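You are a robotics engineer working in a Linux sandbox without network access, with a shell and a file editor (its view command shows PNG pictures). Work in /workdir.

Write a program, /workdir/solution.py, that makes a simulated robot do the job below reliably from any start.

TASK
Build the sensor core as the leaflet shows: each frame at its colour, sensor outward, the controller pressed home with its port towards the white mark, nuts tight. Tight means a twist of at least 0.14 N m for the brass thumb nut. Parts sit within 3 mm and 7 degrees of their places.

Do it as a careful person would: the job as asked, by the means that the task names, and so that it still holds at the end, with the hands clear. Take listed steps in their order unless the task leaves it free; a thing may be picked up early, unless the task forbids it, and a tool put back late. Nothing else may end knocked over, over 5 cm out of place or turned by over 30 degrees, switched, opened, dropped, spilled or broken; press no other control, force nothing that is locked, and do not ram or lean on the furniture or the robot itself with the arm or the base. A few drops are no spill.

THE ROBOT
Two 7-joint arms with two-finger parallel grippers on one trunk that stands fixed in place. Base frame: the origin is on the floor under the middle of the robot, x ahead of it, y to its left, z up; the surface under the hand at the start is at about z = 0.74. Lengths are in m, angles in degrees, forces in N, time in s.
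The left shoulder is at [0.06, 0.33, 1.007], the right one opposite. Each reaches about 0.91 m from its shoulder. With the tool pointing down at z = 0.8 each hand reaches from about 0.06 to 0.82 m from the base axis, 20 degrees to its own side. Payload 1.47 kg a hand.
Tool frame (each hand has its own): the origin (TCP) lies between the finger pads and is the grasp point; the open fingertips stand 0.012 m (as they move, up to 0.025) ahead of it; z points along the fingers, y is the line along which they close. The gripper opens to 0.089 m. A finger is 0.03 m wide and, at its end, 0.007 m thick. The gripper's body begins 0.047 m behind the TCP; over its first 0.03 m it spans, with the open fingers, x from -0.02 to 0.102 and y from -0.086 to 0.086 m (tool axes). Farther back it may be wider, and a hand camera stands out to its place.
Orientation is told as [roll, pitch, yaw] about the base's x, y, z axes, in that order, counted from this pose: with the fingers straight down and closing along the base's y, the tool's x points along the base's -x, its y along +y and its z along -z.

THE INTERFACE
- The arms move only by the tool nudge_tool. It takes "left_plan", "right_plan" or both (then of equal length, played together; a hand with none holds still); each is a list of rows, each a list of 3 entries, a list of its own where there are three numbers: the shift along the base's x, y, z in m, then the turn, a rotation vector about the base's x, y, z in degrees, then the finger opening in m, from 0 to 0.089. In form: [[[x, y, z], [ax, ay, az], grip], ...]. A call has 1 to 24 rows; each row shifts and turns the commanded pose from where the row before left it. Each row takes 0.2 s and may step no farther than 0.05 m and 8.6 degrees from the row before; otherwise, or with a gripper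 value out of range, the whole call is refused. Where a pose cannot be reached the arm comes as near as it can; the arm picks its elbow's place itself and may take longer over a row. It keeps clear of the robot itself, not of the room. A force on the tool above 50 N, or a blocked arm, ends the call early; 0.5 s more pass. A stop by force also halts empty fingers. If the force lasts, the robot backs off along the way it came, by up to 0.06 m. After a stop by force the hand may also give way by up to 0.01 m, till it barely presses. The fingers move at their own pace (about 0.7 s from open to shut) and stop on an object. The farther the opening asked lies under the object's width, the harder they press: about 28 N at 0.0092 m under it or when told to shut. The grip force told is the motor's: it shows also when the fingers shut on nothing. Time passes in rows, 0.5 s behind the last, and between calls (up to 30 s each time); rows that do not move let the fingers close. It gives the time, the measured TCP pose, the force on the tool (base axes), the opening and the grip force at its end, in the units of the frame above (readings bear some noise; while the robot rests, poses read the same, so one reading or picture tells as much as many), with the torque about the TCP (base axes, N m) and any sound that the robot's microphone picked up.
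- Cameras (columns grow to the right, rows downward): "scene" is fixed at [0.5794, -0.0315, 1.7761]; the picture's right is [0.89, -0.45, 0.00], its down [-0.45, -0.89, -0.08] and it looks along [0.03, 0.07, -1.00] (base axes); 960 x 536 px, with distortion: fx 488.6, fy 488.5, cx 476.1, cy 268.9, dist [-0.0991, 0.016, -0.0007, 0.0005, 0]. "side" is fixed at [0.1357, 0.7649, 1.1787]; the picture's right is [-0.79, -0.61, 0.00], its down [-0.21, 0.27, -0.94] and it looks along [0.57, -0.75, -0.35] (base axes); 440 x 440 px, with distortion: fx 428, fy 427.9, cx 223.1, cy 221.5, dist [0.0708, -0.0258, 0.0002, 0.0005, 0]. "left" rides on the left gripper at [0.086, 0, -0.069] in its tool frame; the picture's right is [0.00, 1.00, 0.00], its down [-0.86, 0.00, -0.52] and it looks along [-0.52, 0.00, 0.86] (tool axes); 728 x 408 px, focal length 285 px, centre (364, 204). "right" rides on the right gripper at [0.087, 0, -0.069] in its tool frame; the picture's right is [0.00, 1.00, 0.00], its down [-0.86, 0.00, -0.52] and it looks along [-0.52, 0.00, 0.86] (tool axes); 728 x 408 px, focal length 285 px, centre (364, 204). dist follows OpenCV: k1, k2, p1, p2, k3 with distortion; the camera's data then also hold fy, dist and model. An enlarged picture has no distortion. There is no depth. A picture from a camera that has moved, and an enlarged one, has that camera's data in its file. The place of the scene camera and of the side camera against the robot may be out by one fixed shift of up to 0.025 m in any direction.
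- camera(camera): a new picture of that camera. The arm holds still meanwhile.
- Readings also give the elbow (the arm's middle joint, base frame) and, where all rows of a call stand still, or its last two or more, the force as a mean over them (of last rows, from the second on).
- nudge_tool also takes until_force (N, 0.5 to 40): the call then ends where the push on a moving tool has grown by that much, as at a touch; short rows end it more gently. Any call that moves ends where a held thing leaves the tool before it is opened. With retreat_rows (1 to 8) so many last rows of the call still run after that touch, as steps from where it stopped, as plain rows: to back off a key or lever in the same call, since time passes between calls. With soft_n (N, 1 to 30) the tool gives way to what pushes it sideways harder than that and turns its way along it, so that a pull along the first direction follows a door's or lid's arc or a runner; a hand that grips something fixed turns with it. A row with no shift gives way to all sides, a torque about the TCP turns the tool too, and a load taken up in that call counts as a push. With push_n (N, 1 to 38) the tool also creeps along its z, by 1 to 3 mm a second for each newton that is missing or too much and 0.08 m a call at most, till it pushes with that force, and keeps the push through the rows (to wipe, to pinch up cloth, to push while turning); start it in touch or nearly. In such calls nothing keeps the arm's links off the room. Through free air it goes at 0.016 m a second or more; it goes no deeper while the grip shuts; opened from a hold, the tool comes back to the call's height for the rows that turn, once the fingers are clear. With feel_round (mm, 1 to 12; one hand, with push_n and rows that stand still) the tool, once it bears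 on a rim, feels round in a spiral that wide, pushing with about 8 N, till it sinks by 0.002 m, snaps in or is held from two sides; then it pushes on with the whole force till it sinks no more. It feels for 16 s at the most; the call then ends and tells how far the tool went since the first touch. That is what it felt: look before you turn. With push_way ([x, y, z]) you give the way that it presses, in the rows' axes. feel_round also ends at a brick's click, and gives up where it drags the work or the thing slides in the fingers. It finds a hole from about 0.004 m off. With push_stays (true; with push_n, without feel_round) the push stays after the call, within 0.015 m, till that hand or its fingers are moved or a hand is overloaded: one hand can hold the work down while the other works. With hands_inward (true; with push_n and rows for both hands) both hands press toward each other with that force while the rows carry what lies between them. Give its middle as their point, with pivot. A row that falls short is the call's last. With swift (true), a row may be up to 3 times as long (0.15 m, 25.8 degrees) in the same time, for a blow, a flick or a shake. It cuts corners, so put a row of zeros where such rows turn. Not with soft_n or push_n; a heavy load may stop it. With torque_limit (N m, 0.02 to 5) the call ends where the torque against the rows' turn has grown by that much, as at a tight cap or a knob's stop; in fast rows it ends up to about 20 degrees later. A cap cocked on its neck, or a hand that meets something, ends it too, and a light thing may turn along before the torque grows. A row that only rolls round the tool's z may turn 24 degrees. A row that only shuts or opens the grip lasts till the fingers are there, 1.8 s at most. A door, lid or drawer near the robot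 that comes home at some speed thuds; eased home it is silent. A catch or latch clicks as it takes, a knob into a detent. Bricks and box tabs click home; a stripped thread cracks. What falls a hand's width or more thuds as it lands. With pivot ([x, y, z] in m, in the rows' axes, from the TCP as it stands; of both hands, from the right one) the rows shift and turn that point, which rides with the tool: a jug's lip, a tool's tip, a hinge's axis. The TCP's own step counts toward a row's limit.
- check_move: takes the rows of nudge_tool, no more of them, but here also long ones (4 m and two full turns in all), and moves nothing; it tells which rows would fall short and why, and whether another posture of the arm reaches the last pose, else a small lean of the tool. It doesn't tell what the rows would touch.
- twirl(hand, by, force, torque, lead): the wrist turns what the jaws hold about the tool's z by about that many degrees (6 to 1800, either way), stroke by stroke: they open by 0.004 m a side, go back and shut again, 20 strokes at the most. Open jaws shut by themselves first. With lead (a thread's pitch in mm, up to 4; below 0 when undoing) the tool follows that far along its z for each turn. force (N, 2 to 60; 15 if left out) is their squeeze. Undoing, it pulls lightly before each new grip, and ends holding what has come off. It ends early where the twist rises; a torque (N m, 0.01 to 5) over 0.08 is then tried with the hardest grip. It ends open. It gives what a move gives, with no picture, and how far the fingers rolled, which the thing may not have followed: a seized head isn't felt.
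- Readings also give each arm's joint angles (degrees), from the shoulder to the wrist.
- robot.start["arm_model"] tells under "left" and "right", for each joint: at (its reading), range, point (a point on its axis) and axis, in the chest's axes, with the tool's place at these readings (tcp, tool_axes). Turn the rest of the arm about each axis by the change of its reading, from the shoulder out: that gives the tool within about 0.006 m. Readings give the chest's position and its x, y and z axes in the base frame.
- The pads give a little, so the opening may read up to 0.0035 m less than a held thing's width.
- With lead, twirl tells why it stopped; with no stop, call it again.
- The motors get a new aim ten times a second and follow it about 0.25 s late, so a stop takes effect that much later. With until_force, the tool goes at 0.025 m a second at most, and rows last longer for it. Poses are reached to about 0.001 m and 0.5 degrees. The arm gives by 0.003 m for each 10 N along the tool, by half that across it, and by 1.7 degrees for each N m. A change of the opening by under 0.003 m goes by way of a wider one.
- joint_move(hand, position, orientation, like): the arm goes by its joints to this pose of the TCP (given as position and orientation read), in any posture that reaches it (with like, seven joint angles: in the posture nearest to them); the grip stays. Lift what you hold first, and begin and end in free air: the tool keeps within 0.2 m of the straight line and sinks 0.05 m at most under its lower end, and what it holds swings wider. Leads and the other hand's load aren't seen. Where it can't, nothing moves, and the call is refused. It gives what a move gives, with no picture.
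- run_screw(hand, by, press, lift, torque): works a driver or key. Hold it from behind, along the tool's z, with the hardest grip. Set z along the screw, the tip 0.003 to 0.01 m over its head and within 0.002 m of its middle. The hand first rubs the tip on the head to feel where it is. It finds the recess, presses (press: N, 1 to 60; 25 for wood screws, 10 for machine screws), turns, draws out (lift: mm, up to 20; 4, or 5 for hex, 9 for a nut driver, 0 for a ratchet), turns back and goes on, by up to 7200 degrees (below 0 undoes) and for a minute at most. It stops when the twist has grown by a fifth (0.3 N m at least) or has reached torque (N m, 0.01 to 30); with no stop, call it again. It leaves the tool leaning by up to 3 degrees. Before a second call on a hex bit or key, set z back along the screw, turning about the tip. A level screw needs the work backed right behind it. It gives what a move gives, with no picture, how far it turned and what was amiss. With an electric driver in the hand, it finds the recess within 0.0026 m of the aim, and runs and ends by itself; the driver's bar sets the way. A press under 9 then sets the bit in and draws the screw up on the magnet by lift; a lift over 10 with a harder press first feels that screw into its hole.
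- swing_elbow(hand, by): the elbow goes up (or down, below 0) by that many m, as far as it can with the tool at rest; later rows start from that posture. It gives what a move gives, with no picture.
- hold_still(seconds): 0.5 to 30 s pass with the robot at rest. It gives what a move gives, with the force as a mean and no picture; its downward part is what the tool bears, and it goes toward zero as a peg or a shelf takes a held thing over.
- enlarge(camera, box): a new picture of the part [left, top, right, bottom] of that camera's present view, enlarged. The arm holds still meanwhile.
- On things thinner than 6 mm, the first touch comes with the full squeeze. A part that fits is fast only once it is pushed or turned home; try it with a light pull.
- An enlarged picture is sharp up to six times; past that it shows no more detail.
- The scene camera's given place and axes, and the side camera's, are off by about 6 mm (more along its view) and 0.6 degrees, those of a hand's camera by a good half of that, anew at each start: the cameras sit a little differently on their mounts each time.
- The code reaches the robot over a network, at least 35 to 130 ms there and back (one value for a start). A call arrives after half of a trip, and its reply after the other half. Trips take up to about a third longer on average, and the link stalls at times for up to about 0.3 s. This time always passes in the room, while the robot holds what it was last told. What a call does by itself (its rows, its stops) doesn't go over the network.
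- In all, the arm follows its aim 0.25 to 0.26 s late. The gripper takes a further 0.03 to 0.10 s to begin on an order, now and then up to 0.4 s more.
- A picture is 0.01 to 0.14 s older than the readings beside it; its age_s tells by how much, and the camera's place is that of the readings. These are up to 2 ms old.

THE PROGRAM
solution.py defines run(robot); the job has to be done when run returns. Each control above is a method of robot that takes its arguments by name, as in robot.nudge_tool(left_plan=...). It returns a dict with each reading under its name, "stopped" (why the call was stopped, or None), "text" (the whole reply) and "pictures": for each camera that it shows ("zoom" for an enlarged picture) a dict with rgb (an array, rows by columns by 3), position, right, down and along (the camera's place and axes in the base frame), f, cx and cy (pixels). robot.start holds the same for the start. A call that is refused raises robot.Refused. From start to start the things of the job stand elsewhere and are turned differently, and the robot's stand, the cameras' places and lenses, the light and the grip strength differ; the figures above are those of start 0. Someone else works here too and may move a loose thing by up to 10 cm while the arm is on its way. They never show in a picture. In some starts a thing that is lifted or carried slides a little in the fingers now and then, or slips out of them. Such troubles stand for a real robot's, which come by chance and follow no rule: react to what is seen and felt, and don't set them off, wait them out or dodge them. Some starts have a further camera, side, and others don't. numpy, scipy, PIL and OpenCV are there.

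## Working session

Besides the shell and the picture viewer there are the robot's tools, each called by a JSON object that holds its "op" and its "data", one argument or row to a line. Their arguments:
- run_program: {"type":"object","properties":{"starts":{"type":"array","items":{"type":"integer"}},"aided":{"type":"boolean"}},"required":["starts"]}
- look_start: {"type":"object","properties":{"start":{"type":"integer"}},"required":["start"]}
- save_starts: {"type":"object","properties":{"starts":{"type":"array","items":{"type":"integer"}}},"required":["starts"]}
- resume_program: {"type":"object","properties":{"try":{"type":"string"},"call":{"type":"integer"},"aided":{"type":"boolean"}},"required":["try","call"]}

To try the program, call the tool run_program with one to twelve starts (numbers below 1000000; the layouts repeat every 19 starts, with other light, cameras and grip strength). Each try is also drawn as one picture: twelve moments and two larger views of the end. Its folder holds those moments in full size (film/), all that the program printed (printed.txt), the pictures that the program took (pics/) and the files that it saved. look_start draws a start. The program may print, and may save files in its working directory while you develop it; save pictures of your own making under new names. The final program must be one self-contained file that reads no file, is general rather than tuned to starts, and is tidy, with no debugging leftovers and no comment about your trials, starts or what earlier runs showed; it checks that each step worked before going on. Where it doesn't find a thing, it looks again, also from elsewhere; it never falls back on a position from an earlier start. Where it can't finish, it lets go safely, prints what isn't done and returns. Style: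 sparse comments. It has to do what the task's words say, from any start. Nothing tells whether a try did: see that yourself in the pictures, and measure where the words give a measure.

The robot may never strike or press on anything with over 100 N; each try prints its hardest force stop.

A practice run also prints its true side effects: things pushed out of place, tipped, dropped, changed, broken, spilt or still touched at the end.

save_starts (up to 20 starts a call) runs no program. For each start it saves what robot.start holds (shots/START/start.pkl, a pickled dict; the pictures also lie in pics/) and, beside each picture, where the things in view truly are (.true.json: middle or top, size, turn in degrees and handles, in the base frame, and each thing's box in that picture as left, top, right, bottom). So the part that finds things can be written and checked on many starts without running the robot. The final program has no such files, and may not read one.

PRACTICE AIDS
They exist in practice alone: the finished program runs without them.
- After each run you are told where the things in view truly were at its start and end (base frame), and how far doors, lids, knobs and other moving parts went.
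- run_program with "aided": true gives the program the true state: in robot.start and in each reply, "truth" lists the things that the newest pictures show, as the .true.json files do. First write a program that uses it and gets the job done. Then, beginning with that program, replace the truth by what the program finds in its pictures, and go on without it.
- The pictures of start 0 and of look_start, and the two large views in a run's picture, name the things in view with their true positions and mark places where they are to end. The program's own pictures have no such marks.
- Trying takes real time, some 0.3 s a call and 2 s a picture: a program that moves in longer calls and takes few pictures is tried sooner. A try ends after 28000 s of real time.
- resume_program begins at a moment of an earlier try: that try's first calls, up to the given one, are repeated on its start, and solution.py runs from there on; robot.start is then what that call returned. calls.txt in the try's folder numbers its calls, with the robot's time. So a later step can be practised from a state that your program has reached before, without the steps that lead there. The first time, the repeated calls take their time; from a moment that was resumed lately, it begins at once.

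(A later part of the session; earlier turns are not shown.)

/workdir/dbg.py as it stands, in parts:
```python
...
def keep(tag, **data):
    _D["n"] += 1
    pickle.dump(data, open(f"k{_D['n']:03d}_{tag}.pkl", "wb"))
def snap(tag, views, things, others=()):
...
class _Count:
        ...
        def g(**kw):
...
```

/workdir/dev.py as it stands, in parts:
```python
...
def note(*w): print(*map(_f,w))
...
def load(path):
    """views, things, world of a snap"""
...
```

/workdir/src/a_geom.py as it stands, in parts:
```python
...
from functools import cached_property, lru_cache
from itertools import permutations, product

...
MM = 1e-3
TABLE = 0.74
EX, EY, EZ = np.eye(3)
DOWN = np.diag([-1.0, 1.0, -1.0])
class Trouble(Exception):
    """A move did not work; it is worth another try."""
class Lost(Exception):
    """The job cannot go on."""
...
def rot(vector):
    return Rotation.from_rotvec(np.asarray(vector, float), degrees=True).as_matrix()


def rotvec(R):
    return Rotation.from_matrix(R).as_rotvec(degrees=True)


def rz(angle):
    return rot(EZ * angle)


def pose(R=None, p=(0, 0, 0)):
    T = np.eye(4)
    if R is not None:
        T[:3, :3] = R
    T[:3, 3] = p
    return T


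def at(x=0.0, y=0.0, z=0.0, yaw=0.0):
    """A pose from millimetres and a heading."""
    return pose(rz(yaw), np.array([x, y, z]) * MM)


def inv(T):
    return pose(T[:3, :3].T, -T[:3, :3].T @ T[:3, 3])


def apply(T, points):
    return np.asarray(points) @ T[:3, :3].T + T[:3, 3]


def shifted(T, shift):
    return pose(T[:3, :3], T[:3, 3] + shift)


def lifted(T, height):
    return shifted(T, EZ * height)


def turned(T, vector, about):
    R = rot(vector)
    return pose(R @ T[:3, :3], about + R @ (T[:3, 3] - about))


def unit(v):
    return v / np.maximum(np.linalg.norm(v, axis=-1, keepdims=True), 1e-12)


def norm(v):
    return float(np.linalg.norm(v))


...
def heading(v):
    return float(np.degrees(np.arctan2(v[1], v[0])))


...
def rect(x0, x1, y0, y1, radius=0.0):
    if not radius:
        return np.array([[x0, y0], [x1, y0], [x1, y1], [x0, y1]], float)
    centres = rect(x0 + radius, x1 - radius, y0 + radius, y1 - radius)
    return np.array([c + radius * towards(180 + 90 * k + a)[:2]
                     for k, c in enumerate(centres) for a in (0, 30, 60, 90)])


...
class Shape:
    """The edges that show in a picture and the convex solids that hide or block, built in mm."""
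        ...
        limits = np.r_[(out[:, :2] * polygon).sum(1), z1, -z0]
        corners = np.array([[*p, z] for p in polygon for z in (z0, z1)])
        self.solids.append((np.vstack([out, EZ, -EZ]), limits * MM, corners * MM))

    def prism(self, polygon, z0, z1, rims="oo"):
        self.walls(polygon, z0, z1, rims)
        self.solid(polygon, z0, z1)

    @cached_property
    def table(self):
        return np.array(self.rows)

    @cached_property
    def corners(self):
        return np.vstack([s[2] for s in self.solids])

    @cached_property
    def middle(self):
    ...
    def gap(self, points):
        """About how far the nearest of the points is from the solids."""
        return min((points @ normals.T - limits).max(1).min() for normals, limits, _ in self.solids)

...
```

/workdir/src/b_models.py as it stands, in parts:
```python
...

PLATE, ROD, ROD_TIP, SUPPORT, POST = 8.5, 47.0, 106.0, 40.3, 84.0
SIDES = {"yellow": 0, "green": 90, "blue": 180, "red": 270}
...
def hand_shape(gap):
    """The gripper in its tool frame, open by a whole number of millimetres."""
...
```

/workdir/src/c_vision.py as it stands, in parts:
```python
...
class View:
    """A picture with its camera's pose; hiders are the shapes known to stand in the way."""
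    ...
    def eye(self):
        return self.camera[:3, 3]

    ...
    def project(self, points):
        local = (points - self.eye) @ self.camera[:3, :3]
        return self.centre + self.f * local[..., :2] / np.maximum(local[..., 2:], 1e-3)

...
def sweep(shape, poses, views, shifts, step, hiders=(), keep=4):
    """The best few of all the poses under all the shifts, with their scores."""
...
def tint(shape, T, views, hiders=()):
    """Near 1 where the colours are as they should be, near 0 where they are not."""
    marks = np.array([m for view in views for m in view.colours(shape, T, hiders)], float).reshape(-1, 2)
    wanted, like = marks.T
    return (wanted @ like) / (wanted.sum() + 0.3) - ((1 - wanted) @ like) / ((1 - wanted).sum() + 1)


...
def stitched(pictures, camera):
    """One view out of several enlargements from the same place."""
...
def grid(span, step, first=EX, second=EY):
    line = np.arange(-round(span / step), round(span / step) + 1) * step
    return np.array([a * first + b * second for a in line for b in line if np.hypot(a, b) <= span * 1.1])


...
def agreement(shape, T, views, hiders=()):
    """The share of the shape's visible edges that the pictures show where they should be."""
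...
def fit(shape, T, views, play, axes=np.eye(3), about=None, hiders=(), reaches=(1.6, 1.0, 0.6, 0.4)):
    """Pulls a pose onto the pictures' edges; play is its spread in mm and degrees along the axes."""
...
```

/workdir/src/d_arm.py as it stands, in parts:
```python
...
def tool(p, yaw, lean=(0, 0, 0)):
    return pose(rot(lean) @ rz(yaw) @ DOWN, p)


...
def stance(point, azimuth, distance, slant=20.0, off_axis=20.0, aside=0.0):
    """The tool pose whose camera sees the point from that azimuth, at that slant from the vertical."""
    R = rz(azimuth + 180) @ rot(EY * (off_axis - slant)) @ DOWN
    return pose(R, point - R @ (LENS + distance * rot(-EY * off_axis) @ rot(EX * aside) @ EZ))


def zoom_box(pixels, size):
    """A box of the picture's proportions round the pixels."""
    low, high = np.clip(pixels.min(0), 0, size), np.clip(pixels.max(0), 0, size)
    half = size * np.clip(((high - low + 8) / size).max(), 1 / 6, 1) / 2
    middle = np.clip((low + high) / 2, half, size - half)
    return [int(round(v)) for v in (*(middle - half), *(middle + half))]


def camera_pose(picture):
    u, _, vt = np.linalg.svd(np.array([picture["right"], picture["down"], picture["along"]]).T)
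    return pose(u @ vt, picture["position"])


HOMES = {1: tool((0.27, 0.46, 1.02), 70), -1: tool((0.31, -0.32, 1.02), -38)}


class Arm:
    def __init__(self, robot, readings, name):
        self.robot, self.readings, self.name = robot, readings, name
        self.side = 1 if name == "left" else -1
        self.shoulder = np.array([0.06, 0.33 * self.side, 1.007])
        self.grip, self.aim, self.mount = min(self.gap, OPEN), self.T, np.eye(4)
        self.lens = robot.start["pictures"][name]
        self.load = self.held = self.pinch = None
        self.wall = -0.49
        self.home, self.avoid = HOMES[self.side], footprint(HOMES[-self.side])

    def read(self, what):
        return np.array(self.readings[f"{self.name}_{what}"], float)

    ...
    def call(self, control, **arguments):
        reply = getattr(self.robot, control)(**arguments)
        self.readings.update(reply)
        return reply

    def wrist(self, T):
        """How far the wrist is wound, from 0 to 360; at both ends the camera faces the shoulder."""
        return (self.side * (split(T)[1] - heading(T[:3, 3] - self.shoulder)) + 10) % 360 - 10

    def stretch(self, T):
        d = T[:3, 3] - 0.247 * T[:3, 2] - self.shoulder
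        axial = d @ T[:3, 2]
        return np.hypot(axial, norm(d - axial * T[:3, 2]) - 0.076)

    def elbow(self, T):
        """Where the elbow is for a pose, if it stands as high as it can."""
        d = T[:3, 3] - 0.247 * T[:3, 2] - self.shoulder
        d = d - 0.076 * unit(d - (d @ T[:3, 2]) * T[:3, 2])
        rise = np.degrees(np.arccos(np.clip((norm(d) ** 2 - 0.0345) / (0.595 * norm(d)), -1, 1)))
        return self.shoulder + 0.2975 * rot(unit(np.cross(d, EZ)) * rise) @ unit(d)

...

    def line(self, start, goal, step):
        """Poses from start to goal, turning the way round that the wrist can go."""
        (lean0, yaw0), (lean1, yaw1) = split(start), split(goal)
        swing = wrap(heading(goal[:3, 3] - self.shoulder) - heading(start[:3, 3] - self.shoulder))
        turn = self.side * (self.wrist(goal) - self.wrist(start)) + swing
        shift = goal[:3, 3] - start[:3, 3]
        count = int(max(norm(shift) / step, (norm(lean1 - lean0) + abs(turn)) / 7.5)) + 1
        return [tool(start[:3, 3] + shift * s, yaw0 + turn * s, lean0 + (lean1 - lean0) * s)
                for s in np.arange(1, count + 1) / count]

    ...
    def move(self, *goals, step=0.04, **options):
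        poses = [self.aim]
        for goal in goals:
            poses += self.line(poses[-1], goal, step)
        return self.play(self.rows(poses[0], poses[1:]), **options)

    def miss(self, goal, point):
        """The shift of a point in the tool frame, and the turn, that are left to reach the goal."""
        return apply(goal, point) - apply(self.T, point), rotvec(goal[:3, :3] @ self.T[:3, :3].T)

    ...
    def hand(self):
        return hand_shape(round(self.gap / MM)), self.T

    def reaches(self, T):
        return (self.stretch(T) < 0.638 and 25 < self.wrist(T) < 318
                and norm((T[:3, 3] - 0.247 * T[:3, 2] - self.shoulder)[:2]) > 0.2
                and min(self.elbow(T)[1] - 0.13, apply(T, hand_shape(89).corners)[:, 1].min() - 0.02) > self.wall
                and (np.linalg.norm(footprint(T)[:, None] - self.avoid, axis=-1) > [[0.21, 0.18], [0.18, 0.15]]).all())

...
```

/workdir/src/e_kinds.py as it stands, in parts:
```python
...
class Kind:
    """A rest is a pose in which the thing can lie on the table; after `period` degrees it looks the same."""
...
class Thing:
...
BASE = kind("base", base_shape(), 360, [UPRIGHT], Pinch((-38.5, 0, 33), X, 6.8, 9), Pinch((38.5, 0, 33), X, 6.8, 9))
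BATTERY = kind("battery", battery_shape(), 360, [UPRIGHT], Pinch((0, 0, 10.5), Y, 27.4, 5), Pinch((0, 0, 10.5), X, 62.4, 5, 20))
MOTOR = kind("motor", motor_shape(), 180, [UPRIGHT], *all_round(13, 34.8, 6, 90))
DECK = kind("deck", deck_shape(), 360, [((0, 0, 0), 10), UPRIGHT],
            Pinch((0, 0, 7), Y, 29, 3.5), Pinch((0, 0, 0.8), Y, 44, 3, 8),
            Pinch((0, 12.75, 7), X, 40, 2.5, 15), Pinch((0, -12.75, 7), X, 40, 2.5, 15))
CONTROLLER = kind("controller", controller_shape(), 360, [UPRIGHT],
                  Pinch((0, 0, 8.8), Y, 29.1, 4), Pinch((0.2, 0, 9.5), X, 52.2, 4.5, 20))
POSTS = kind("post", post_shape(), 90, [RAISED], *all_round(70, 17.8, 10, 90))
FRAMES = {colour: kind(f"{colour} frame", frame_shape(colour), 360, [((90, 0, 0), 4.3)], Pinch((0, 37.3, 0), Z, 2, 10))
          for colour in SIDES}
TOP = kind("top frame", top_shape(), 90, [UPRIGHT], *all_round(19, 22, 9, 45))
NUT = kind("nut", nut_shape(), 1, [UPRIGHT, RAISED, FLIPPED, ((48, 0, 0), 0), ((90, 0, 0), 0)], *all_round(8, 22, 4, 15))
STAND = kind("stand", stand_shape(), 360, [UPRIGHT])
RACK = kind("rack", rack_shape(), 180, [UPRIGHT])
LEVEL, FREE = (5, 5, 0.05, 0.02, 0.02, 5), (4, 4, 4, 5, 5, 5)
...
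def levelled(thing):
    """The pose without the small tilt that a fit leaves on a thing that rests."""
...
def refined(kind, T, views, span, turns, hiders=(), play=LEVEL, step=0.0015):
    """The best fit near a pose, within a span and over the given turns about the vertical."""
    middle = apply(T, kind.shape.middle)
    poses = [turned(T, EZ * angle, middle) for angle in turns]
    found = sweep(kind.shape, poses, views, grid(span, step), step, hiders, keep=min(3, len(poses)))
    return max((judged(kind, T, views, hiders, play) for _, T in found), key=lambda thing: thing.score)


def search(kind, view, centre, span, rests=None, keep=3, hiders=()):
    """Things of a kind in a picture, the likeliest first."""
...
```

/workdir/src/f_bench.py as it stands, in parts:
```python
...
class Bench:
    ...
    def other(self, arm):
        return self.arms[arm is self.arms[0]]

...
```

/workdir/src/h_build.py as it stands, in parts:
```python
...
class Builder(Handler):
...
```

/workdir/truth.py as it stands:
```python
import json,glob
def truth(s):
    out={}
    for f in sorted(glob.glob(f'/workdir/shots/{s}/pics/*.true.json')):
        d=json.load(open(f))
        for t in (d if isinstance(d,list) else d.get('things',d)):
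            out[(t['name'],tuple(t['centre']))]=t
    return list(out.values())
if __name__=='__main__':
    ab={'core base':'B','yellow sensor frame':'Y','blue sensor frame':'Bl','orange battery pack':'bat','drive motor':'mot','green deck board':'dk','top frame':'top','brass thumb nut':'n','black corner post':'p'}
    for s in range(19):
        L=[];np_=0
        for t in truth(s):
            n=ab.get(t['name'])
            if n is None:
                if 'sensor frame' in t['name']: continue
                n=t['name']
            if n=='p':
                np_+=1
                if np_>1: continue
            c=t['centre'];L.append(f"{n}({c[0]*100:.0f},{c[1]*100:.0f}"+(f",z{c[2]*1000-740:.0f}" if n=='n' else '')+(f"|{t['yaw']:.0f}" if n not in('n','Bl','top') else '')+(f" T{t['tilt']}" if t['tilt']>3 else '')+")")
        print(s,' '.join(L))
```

View /workdir/v/a.jpg

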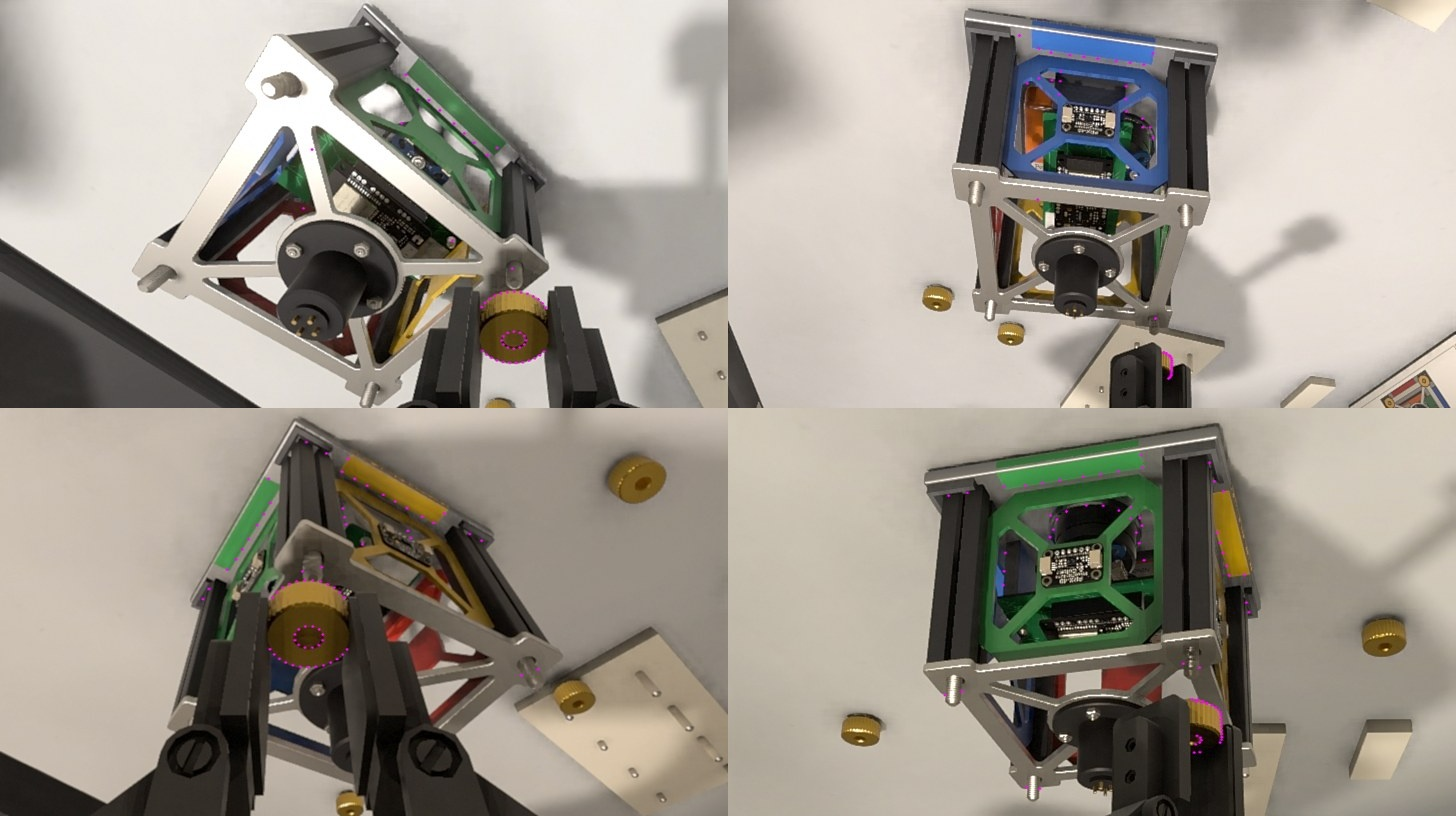

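```bash
cd /workdir && cp -r src src_v1 && python3 - <<'E'
import re
def sub(f,a,b,n=1):
    s=open(f).read();assert s.count(a)>=1,(f,a);open(f,'w').write(s.replace(a,b) if n==0 else s.replace(a,b,n))
f='src/a_geom.py'
sub(f,"return Rotation.from_rotvec(np.asarray(vector, float), degrees=True).as_matrix()","return cv2.Rodrigues(np.radians(np.asarray(vector, float)))[0]")
sub(f,'''    @cached_property
    def table(self):''','''    def include(self, other, T):
        """Takes in another shape's edges and solids at that pose."""
        R, rows = T[:3, :3], other.table
        self.rows += np.c_[apply(T, rows[:, :3]), rows[:, 3:12] @ np.kron(np.eye(3), R.T), rows[:, 12]].tolist()
        self.solids += [(normals @ R.T, limits + normals @ R.T @ T[:3, 3], apply(T, corners))
                        for normals, limits, corners in other.solids]

    @cached_property
    def table(self):''')
f='src/b_models.py'
sub(f,"PLATE, ROD, ROD_TIP, SUPPORT, POST = 8.5, 47.0, 106.0, 40.3, 84.0","FLOOR, PLATE, ROD, ROD_TIP, SUPPORT, POST = 7.7, 8.5, 47.0, 106.0, 40.3, 84.0")
f='src/d_arm.py'
s=open(f).read()
a=s.index("    def elbow(self, T):");b=s.index("    def line(self")
s=s[:a]+'''    def posture(self, T):
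        """Joint angles for a pose, with the elbow as upright as the wall lets it be."""
        azimuth = -self.side * heading(T[:3, 3] - 0.247 * T[:3, 2] - self.shoulder)
        angles = self.linkage.solve(T, [azimuth, 0, 0, 110, 0, 70, self.wrist(T) - 180])
        for _ in range(14):
            if angles is None or self.elbow_room(angles) > 0.025:
                break
            inward = self.linkage.solve(T, angles + np.eye(7)[0] * 4 * np.sign(angles[1]))
            if inward is None or abs(inward[6]) > 172 or self.elbow_room(inward) < self.elbow_room(angles) + 0.0005:
                break
            angles = inward
        return angles

    def elbow_room(self, angles):
        return self.linkage.forward(angles)[1][3, 1] - 0.135 - self.wall

    def swing(self, T, angles):
        """Goes to a pose by the joints."""
        orientation = Rotation.from_matrix(T[:3, :3] @ DOWN).as_euler("xyz", degrees=True)
        try:
            reply = self.call("joint_move", hand=self.name, position=T[:3, 3].tolist(),
                              orientation=orientation.tolist(), like=angles.tolist())
        except self.robot.Refused as why:
            note("refused", why)  #dbg
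            return self.move(T)
        if np.abs(self.read("joint angles") - angles).max() > 8: note("posture", angles, self.read("joint angles"))  #dbg
        self.aim = self.T if reply["stopped"] else T
        return reply["stopped"]

'''+s[b:]
s=s.replace('''HOMES = {1: tool((0.27, 0.46, 1.02), 70), -1: tool((0.31, -0.32, 1.02), -38)}
''','''HOMES = {1: tool((0.27, 0.46, 1.02), 70), -1: tool((0.31, -0.33, 1.02), -38)}


class Linkage:
    """An arm's joints, from their axes and the tool's pose at one set of angles."""

    def __init__(self, model, chest, T):
        self.zero, self.T = np.array(model["at"]), T
        self.points, self.axes = apply(chest, model["point"]), model["axis"] @ chest[:3, :3].T

    def forward(self, angles):
        """The tool's pose, and a point and the direction of each joint's axis."""
        T, points, axes = np.eye(4), [], []
        for point, axis, angle in zip(self.points, self.axes, angles - self.zero):
            points.append(apply(T, point))
            axes.append(T[:3, :3] @ axis)
            T = T @ turned(np.eye(4), unit(axis) * angle, point)
        return T @ self.T, np.array(points), np.array(axes)

    def solve(self, goal, angles):
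        """Angles near the given ones that reach the goal with the first joint kept; or None."""
        angles = np.array(angles, float)
        for _ in range(25):
            T, points, axes = self.forward(angles)
            error = np.r_[goal[:3, 3] - T[:3, 3], 0.2 * np.radians(rotvec(goal[:3, :3] @ T[:3, :3].T))]
            if norm(error) < 2e-4:
                return angles
            J = np.c_[np.cross(axes, T[:3, 3] - points), 0.2 * axes][1:]
            step = np.degrees(np.linalg.solve(J @ J.T + 2e-5 * np.eye(6), J @ error))
            angles[1:] += step * min(1, 20 / np.abs(step).max())
        return None
''')
s=s.replace('''        self.wall = -0.49
''','''        chest = pose(np.array(readings["chest axes"]).T, readings["chest position"])
        self.linkage, self.wall = Linkage(readings["arm_model"][name], chest, self.T), -0.48
''')
s=s.replace("and min(self.elbow(T)[1] - 0.13, apply(T, hand_shape(89).corners)[:, 1].min() - 0.02) > self.wall","and apply(T, hand_shape(89).corners)[:, 1].min() - 0.02 > self.wall")
open(f,'w').write(s)
E
cat > t13.py <<'E'
from dev import *
from dev import _f
class R: pass
for s in range(19):
    r=R();r.start=pickle.load(open(f'shots/{s}/start.pkl','rb'));b=Builder(r);a=b.arms[1]
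    q0=a.read('joint angles');t=time.time();q1=a.posture(a.T);q2=a.posture(a.home);t=time.time()-t
    f=lambda p,q:np.round([1e3*a.elbow_room(x) for x in np.linspace(p,q,7)]).astype(int)
    d=max(norm(a.linkage.forward(x)[0][:3,3]-a.T[:3,3]) for x in np.linspace(q0,q1,7))
    print(s,np.round(q0[:3]),np.round(q1[:3]),np.round(q2),f(q0,q1),f(q1,q2),f(q0,q2),round(d*1e3),round(t,2))
# FK check against a run
r=R();r.start=pickle.load(open(f'shots/9/start.pkl','rb'));b=Builder(r);E=[]
for l in open('runs/017_start9/poses.txt'):
    n,k,rd,kw=eval(l)
    if n%10==0:
        for a in b.arms:
            a.readings.update(rd);T,P,_=a.linkage.forward(a.read('joint angles'));E.append([norm(T[:3,3]-a.T[:3,3]),norm(P[3]-a.read('elbow'))])
print(np.max(E,0),np.mean(E,0))
E
python3 t13.py
```

```text
0 [ 48. -17. -10.] [  8. -19.  23.] [  -4.  -47.    3.  146.    2.   81. -144.] [-18 -13  -6   2  10  19  29] [29 26 24 23 24 26 30] [-18 -29 -33 -29 -17   3  30] 7 0.05
1 [ 73. -45. -40.] [  7. -30.   3.] [  -4.  -47.    3.  146.    2.   81. -144.] [-167 -146 -119  -88  -56  -24    5] [ 5  7 10 14 18 24 30] [-167 -154 -131  -99  -60  -16   30] 32 0.02
2 [ 83. -23. -50.] [  4. -15.  18.] [  -4.  -47.    3.  146.    2.   81. -144.] [-74 -63 -47 -28  -8  12  29] [29 27 25 24 25 27 30] [-74 -89 -93 -83 -58 -20  30] 31 0.05
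3 [36. -7. -8.] [24. -7.  4.] [  -4.  -47.    3.  146.    2.   81. -144.] [20 21 22 23 24 25 26] [26 13  5  3  7 16 30] [ 20   2  -8 -11  -5   9  30] 1 0.01
4 [ 50. -17. -12.] [  8. -18.  23.] [  -4.  -47.    3.  146.    2.   81. -144.] [-20 -14  -7   1   9  19  29] [29 26 24 23 24 26 30] [-20 -32 -36 -32 -19   2  30] 7 0.05
5 [ 9.  6. 23.] [31.  6. -0.] [  -4.  -47.    3.  146.    2.   81. -144.] [47 49 51 52 54 55 56] [56 31 13  4  4 13 30] [47 37 29 25 23 25 30] 1 0.01
6 [ 90. -46. -53.] [  9. -20.  -0.] [  -4.  -47.    3.  146.    2.   81. -144.] [-176 -157 -128  -92  -55  -21    7] [ 7  7  8 11 16 22 30] [-176 -174 -156 -124  -79  -27   30] 60 0.01
7 [ 79. -36. -47.] [ -2. -23.  17.] [  -4.  -47.    3.  146.    2.   81. -144.] [-131 -113  -87  -57  -25    5   32] [32 32 31 30 30 30 30] [-131 -131 -119  -96  -62  -19   30] 42 0.03
8 [ 56. -13. -27.] [ 10. -12.  14.] [  -4.  -47.    3.  146.    2.   81. -144.] [-16 -11  -4   3  10  18  26] [26 21 18 18 20 24 30] [-16 -34 -42 -39 -26  -3  30] 7 0.02
9 [ 85. -23. -50.] [  4. -14.  18.] [  -4.  -47.    3.  146.    2.   81. -144.] [-71 -61 -46 -27  -7  12  29] [29 26 24 24 25 27 30] [-71 -88 -93 -84 -60 -21  30] 32 0.04
10 [ 59. -21. -31.] [  1. -19.  17.] [  -4.  -47.    3.  146.    2.   81. -144.] [-55 -44 -31 -16  -1  14  29] [29 28 27 27 27 28 30] [-55 -63 -62 -52 -33  -5  30] 15 0.04
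11 [ 81. -30. -50.] [  1. -19.  18.] [  -4.  -47.    3.  146.    2.   81. -144.] [-107  -92  -70  -45  -18    7   30] [30 29 28 28 28 29 30] [-107 -114 -109  -91  -60  -19   30] 38 0.04
12 [ 78. -36. -44.] [  1. -24.  13.] [  -4.  -47.    3.  146.    2.   81. -144.] [-130 -113  -89  -60  -30   -1   25] [25 25 25 25 26 28 30] [-130 -129 -117  -94  -60  -18   30] 38 0.03
13 [ 83. -16. -51.] [ 11. -10.  15.] [  -4.  -47.    3.  146.    2.   81. -144.] [-40 -33 -22 -10   3  16  28] [28 22 19 18 19 24 30] [-40 -64 -76 -73 -54 -19  30] 21 0.03
14 [27. -1.  6.] [32. -1. -0.] [  -4.  -47.    3.  146.    2.   81. -144.] [41 41 41 41 41 41 41] [41 19  5 -1  1 12 30] [41 23 10  5  7 15 30] 1 0.01
15 [ 83. -18. -50.] [ 10. -11.  15.] [  -4.  -47.    3.  146.    2.   81. -144.] [-45 -37 -26 -13   1  14  27] [27 21 18 18 20 24 30] [-45 -67 -78 -74 -55 -19  30] 22 0.03
16 [ 57. -45. -32.] [  6. -35.  -0.] [  -4.  -47.    3.  146.    2.   81. -144.] [-146 -125 -101  -76  -50  -24    1] [ 1  5  9 13 18 24 30] [-146 -127 -103  -74  -42   -6   30] 17 0.02
17 [36. -7. -8.] [25. -7.  4.] [  -4.  -47.    3.  146.    2.   81. -144.] [20 21 22 23 24 25 26] [26 13  5  3  7 16 30] [ 20   2  -8 -11  -5   9  30] 1 0.02
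18 [ 80. -33. -47.] [ -1. -21.  17.] [  -4.  -47.    3.  146.    2.   81. -144.] [-120 -104  -80  -52  -23    6   31] [31 30 29 29 29 29 30] [-120 -123 -114  -93  -61  -19   30] 40 0.04
[0.001 0.006] [0.001 0.002]
```

```bash
cd /workdir && cat > src/f_bench.py <<'E'

# ---------------------------------------------------------------- finding things

AREA = (0.58, 0.02), (0.33, 0.55)
WANTED = {BASE: 1, RACK: 1, STAND: 1, TOP: 1, DECK: 1, BATTERY: 1, MOTOR: 1, CONTROLLER: 1, NUT: 4}


def ball(middle, radius):
    return middle + np.vstack([np.eye(3), -np.eye(3)]) * radius


def around(points, margin):
    return np.vstack([points + shift for shift in ball(0, margin)])


class Bench:
    """What lies where, and how the arms get about among it."""

    def __init__(self, robot):
        readings = dict(robot.start)
        self.robot, self.arms = robot, [Arm(robot, readings, name) for name in ("left", "right")]
        self.things, self.phantoms, self.core, self.scene_shift = [], [], None, np.zeros(3)

    def other(self, arm):
        return self.arms[arm is self.arms[0]]

    def nearest(self, point):
        return min(self.arms, key=lambda arm: norm(arm.shoulder - point))

    def loose(self, kind):
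        return [thing for thing in self.things if thing.kind is kind and not thing.seated]

    def near(self, point, reach, *but):
        return [thing.body for thing in self.things
                if thing not in but and norm(thing.middle - point) < reach + thing.kind.shape.radius]

    def clearance(self, points, *but):
        """How near the points come to any thing, up to 30 mm."""
        least = 0.03
        for thing in self.things:
            close = points[np.linalg.norm(points - thing.middle, axis=1) < thing.kind.shape.radius + least]
            if thing not in but and len(close):
                least = min(least, thing.kind.shape.gap(apply(inv(thing.T), close)))
        return least

    def ceiling(self, *but):
        """The height at which one passes over everything."""
        return max([TABLE + ROD_TIP * MM, *(t.corners[:, 2].max() for t in self.things if t not in but)]) + 0.022

    def above_all(self, arm, T):
        """The pose raised till the hand and its load pass over everything."""
        points = apply(T, arm.hand[0].corners)
        if arm.load:
            points = np.vstack([points, apply(T @ arm.held, arm.load.kind.shape.corners)])
        return lifted(T, max(0, self.ceiling(arm.load) - points[:, 2].min()))

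    def rise(self, arm):
        top = self.above_all(arm, arm.aim)
        if top[2, 3] - arm.aim[2, 3] > 0.003:
            arm.move(top, step=0.02 if arm.load else 0.035)

    def cross(self, arm, goal, splits=3):
        """Goes by the joints, in halves where the hand would sag or the elbow would near the wall."""
        now, angles = arm.read("joint angles"), arm.posture(goal)
        if angles is None:
            return arm.move(goal)
        path = np.linspace(now, angles, 11)
        sags = [self.above_all(arm, T)[2, 3] - T[2, 3] for T in (arm.linkage.forward(a)[0] for a in path)]
        rooms = [arm.elbow_room(a) for a in path]
        if splits and (max(sags) > sags[0] + 0.007 or min(rooms) < min(rooms[0], rooms[-1], 0.003) - 0.001):
            line = [arm.aim, *arm.line(arm.aim, goal, 0.005)]
            half = self.above_all(arm, line[len(line) // 2])
            return self.cross(arm, half, splits - 1) or self.cross(arm, goal, splits - 1)
        return arm.swing(goal, angles)

    def travel(self, arm, goal):
        """Up, across and carefully down."""
        self.rise(arm)
        over = self.above_all(arm, goal)
        stopped = self.cross(arm, over)
        if not stopped and over[2, 3] - goal[2, 3] > 0.003:
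            stopped = arm.move(goal, step=0.01, until_force=8)
        shift, turn = arm.miss(goal, np.zeros(3))
        if stopped or norm(shift) > 0.012 or norm(turn) > 3:
            note("short", shift * 1e3, turn, arm.read("joint angles"), arm.wrist(goal), arm.stretch(goal), stopped)  #dbg
            arm.aim = arm.T
            if arm.load:
                self.check_hold(arm)
            raise Trouble(f"the {arm.name} hand did not get there")

    def check_hold(self, arm):
        if not arm.holds:
            arm.load.T, arm.load.measured = arm.T @ arm.held, False
            raise Trouble(f"the {arm.load.kind.name} slipped out of the fingers")
        arm.load.T = arm.T @ arm.held

    def park(self, arm):
        if norm(arm.T[:3, 3] - arm.home[:3, 3]) > 0.02:
            self.travel(arm, arm.home)

    def stances(self, arm, point, wrists, distance, slant, **style):
        """The poses, with these windings of the wrist, from which the arm can look at the point."""
        for more, wrist in product((0, 12, 24), wrists):
            T = stance(point, heading(arm.shoulder - point) + arm.side * wrist, distance, slant + more, **style)
            if arm.reaches(T) and arm.reaches(self.above_all(arm, T)):
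                yield self.above_all(arm, T)

    def look(self, arm, point, wrists, distance, slant, zoom=None, **style):
        T = next(self.stances(arm, point, wrists, distance, slant, **style), None)
        if T is None:
            T = next(self.stances(arm, point, range(35, 320, 15), distance + 0.08, slant + 6), None)
        if T is None:
            raise Trouble(f"the {arm.name} hand cannot look there")
        self.park(self.other(arm))
        self.travel(arm, T)
        return arm.view(zoom)

    def overview(self):
        for arm in self.arms:
            self.park(arm)
        picture = self.robot.start["pictures"]["scene"]
        whole = View(picture, shifted(camera_pose(picture), self.scene_shift))
        tiles = []
        for (x0, x1), (y0, y1) in product(((0.24, 0.62), (0.53, 0.91)), ((-0.56, -0.12), (-0.2, 0.24), (0.16, 0.6))):
            box = zoom_box(whole.project(np.c_[rect(x0, x1, y0, y1), [TABLE] * 4]), whole.size)
            tiles.append(self.robot.enlarge(camera="scene", box=box)["pictures"]["zoom"])
        keep("overview", tiles=tiles)  #dbg
        return stitched(tiles, whole.camera)

    def lookouts(self):
        """Views of the whole table: from above, and then from either hand."""
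        yield self.overview(), *AREA
        for wrists, x, y in product(((50, 70), (300, 280)), (0.44, 0.68), (-0.12, -0.34, 0.12, 0.36)):
            point = np.array([x, y, TABLE])
            yield self.look(self.nearest(point), point, wrists, 0.36, 22, ball(point, 0.17)), point[:2], 0.17

    def is_new(self, thing, *but):
        """Whether a sighting is neither a thing that is known already nor a part of one."""
        for other in self.things + self.phantoms:
            if other in but:
                continue
            if other.kind is thing.kind and norm(other.middle - thing.middle) < 0.016:
                return False
            shape = other.kind.shape
            inside = np.abs(apply(inv(other.T), thing.middle) - shape.middle) < shape.corners.max(0) - shape.middle
            if other in self.things and not other.measured and other.kind is not STAND and inside[:2].all():
                return False
        return True

    def notice(self, kind, view, centre, span, rests=None):
        missing = WANTED.get(kind, 4 if kind is POSTS else 1) - sum(thing.kind is kind for thing in self.things)
        for thing in search(kind, view, centre, span, rests, keep=2 * missing + 2) if missing else ():
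            if missing and thing.score > 0.4 and self.is_new(thing):
                note("noticed", thing)  #dbg
                self.things.append(thing)
                missing -= 1

    def review(self, view, point, *but):
        """Corrects the places of the things near a point that were only seen from afar."""
        for thing in self.things:
            if not thing.measured and thing not in but and norm(thing.middle - point) < 0.13 + thing.kind.shape.radius:
                better = refined(thing.kind, thing.T, [view], 0.015, (-2, 0, 2), self.near(thing.middle, 0.06, thing))
                if better.score > 0.5:
                    thing.T, thing.measured = better.T, True

    def locate(self, thing):
        """Measures a thing from two sides, also if it has moved a little; tells whether it is there."""
        kind, arm = thing.kind, self.nearest(thing.middle)
        slant = 44 if kind in FRAMES.values() and abs(thing.T[2, 2]) < 0.5 else 24
        wide = self.look(arm, thing.middle, (55, 40, 75), 0.3, slant, ball(thing.middle, kind.shape.radius + 0.11))
        self.review(wide, thing.middle, thing)
        hiders = self.near(thing.middle, 0.1, thing)
        turns = [a + b for a in (0, 180)[:1 + (kind.period == 360)] for b in (-4, 0, 4)]
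        guesses = [refined(kind, thing.T, [wide], 0.02, turns, hiders)]
        if kind is NUT:
            guesses += search(kind, wide, thing.middle, 0.02, kind.rests, 1, hiders)
        if max(guess.score for guess in guesses) < 0.55:
            guesses += search(kind, wide, thing.middle, 0.13, kind.rests, 3, self.near(thing.middle, 0.2, thing))
        guesses = sorted((g for g in guesses if g.score > 0.25 and self.is_new(g, thing)), key=lambda g: -g.score)
        snap("wide", [wide], guesses[:1], [thing])  #dbg
        if not guesses:
            return False
        middle = guesses[0].middle
        hiders = self.near(middle, 0.1, thing)
        close = self.look(arm, middle, (140, 120, 300, 312), 0.26, slant, around(guesses[0].corners, 0.015))
        best = max((refined(kind, guess.T, [wide, close], 0.006, turns[1::3], hiders, FREE)
                    for guess in guesses[:5] if norm(guess.middle - middle) < 0.02), key=lambda g: g.score)
        note("located", best, "from", guesses[:3], "was", thing)  #dbg
        snap("close", [wide, close], [best])  #dbg
        if best.score < 0.45:
            return False
        thing.T, thing.score, thing.measured = levelled(best), best.score, True
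        return True

    def find(self, kind):
        """A loose thing of that kind, measured from close by; one that is on the core comes first."""
        lookouts = self.lookouts()
        while True:
            for thing in sorted(self.loose(kind), key=lambda t: (norm((t.middle - self.core.middle)[:2]) > 0.075, -t.score)):
                if self.locate(thing):
                    return thing
                self.things.remove(thing)
                self.phantoms.append(thing)
            lookout = next(lookouts, None)
            if lookout is None:
                self.phantoms = []
                raise Lost(f"the {kind.name} is nowhere to be seen")
            self.notice(kind, *lookout, kind.rests)

    def move_core(self, T):
        back = inv(self.core.T)
        for thing in self.things:
            if thing.seated and thing is not self.core:
                thing.T = T @ back @ thing.T
        self.core.T = pose(rz(heading(T[:3, 0])), (*T[:2, 3], TABLE))

    def assembly(self):
        """The core as it stands, as one kind of thing; the frames have too much play to go by."""
        shape, back = Shape(), inv(self.core.T)
        shape.marks = BASE.shape.marks
        for thing in self.things:
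            if thing.seated:
                edges = len(shape.rows)
                shape.include(thing.kind.shape, back @ thing.T)
                if thing.kind not in (BASE, POSTS, TOP):
                    del shape.rows[edges:]
        return Kind("base", shape, 360, [np.eye(4)])

    def find_core(self, arm):
        """Looks for the core where it stood, and all over the table if it is gone."""
        kind, middle = self.assembly(), self.core.middle - EZ * 0.025
        wide = self.look(arm, middle, (55, 40), 0.36, 22, ball(middle, 0.2))
        guesses = [refined(kind, self.core.T, [wide], 0.035, (-3, 0, 3), step=0.002)]
        lookouts = chain([(wide, middle[:2], 0.14)], self.lookouts())
        while max(guess.score for guess in guesses) < 0.5:
            lookout = next(lookouts, None)
            if lookout is None:
                raise Lost("the base is nowhere to be seen")
            guesses += search(kind, *lookout)
        self.move_core(max(guesses, key=lambda guess: guess.score).T)
        note("core found", self.core, [g.score for g in guesses])  #dbg

    def calibrate(self, arm):
        """Finds how the hand's camera really sits, and where the base really is."""
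        self.find_core(arm)
        middle, views = self.core.middle - EZ * 0.025, []
        for wrist, distance, slant, off_axis, aside in ((45, 0.27, 14, 24, 22), (95, 0.36, 38, 22, -18),
                                                        (160, 0.27, 12, 12, 0), (230, 0.3, 20, 26, 20),
                                                        (280, 0.28, 30, 12, -22), (310, 0.38, 36, 24, 0)):
            wrists = [wrist + (a if wrist > 180 else -a) for a in (0, 20, 40, 60, 80)] + [50, 305]
            views.append(self.look(arm, middle, wrists, distance, slant, around(self.core.corners, 0.008),
                                   off_axis=off_axis, aside=aside))
        change, T = calibrate(BASE.shape, self.core.T, views)
        scores = [agreement(BASE.shape, T, [view]) for view in views]
        note("calibrated", arm.name, change, T, np.round(scores, 2))  #dbg
        snap("calib", views, [Thing(BASE, T)])  #dbg
        if min(scores) < 0.45:
            raise Trouble(f"the {arm.name} camera does not agree with itself")
        arm.mount = arm.mount @ change
        self.move_core(T)

    def survey(self):
        """Finds the base and all that is in plain sight."""
        for view, centre, span in self.lookouts():
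            for kind in WANTED:
                self.notice(kind, view, centre, span)
            if all(self.loose(kind) for kind in (BASE, STAND, RACK)):
                break
        else:
            raise Lost("the base, the posts or the frames are nowhere to be seen")
        (self.core,), (stand,), (rack,) = (self.loose(kind) for kind in (BASE, STAND, RACK))
        self.core.seated = self.core.measured = True
        self.things += [Thing(POSTS, stand.T @ at(24, y, 8), 0.6) for y in (72, 24, -24, -72)]
        slots = [rack.T @ at(0, y, 45.8) @ pose(rot(EX * 90)) for y in (-66, -22, 22, 66)]
        self.things += [Thing(kind, T, 0.6) for kind, T in zip(FRAMES.values(), slots)]
        snap("survey", [view], self.things)  #dbg

    def align_scene(self, seen):
        """Corrects what the fixed camera showed by the base's true place, and learns how far the table goes."""
        shift = (self.core.T - seen)[:3, 3] * (1, 1, 0)
        if norm(shift) < 0.035:
            self.scene_shift = shift
            for thing in self.things:
                if thing is not self.core:
                    thing.T = shifted(thing.T, shift)
        right = self.arms[1]
        right.wall = min(right.wall, *(thing.middle[1] - 0.15 for thing in self.things if thing.score >= 0.6))

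    def sort_frames(self):
        """Tells which frame stands in which slot of the rack."""
        frames = [thing for thing in self.things if thing.kind in FRAMES.values()]
        (rack,) = self.loose(RACK)
        middle = np.mean([frame.middle for frame in frames], 0)
        views = [self.look(self.nearest(middle), middle, wrists, 0.34, 36, ball(middle, 0.12))
                 for wrists in ((45, 60), (110, 90, 300))]
        found = refined(RACK, rack.T, views, 0.02, (-2, 0, 2), [frame.body for frame in frames])
        if found.score < 0.4:
            found = max([found, *search(RACK, views[0], middle[:2], 0.13)], key=lambda thing: thing.score)
        note("rack", found)  #dbg
        back = inv(rack.T)
        for thing in (rack, *frames):
            thing.T = found.T @ back @ thing.T
        tints = []
        for frame in frames:
            hiders = self.near(middle, 0.1, frame)
            poses = [frame.T, turned(frame.T, EZ * 180, frame.middle)]
            (_, T), = sweep(frame.kind.shape, poses, views, grid(0.006, 0.001), 0.001, hiders, 1)
            frame.T = fit(frame.kind.shape, T, views, FREE, hiders=hiders)[1]
            tints.append({kind: tint(kind.shape, frame.T, views, hiders) for kind in FRAMES.values()})
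        order = max(permutations(FRAMES.values()), key=lambda kinds: sum(t[k] for t, k in zip(tints, kinds)))
        for frame, kind in zip(frames, order):
            frame.kind, frame.measured = kind, True
        note("frames", frames, [np.round(list(t.values()), 2) for t in tints])  #dbg
        snap("frames", views, [*frames, rack])  #dbg
E
sed -i 's/^from itertools import permutations, product/from itertools import chain, permutations, product/' src/a_geom.py
```

```text
(no output)
```

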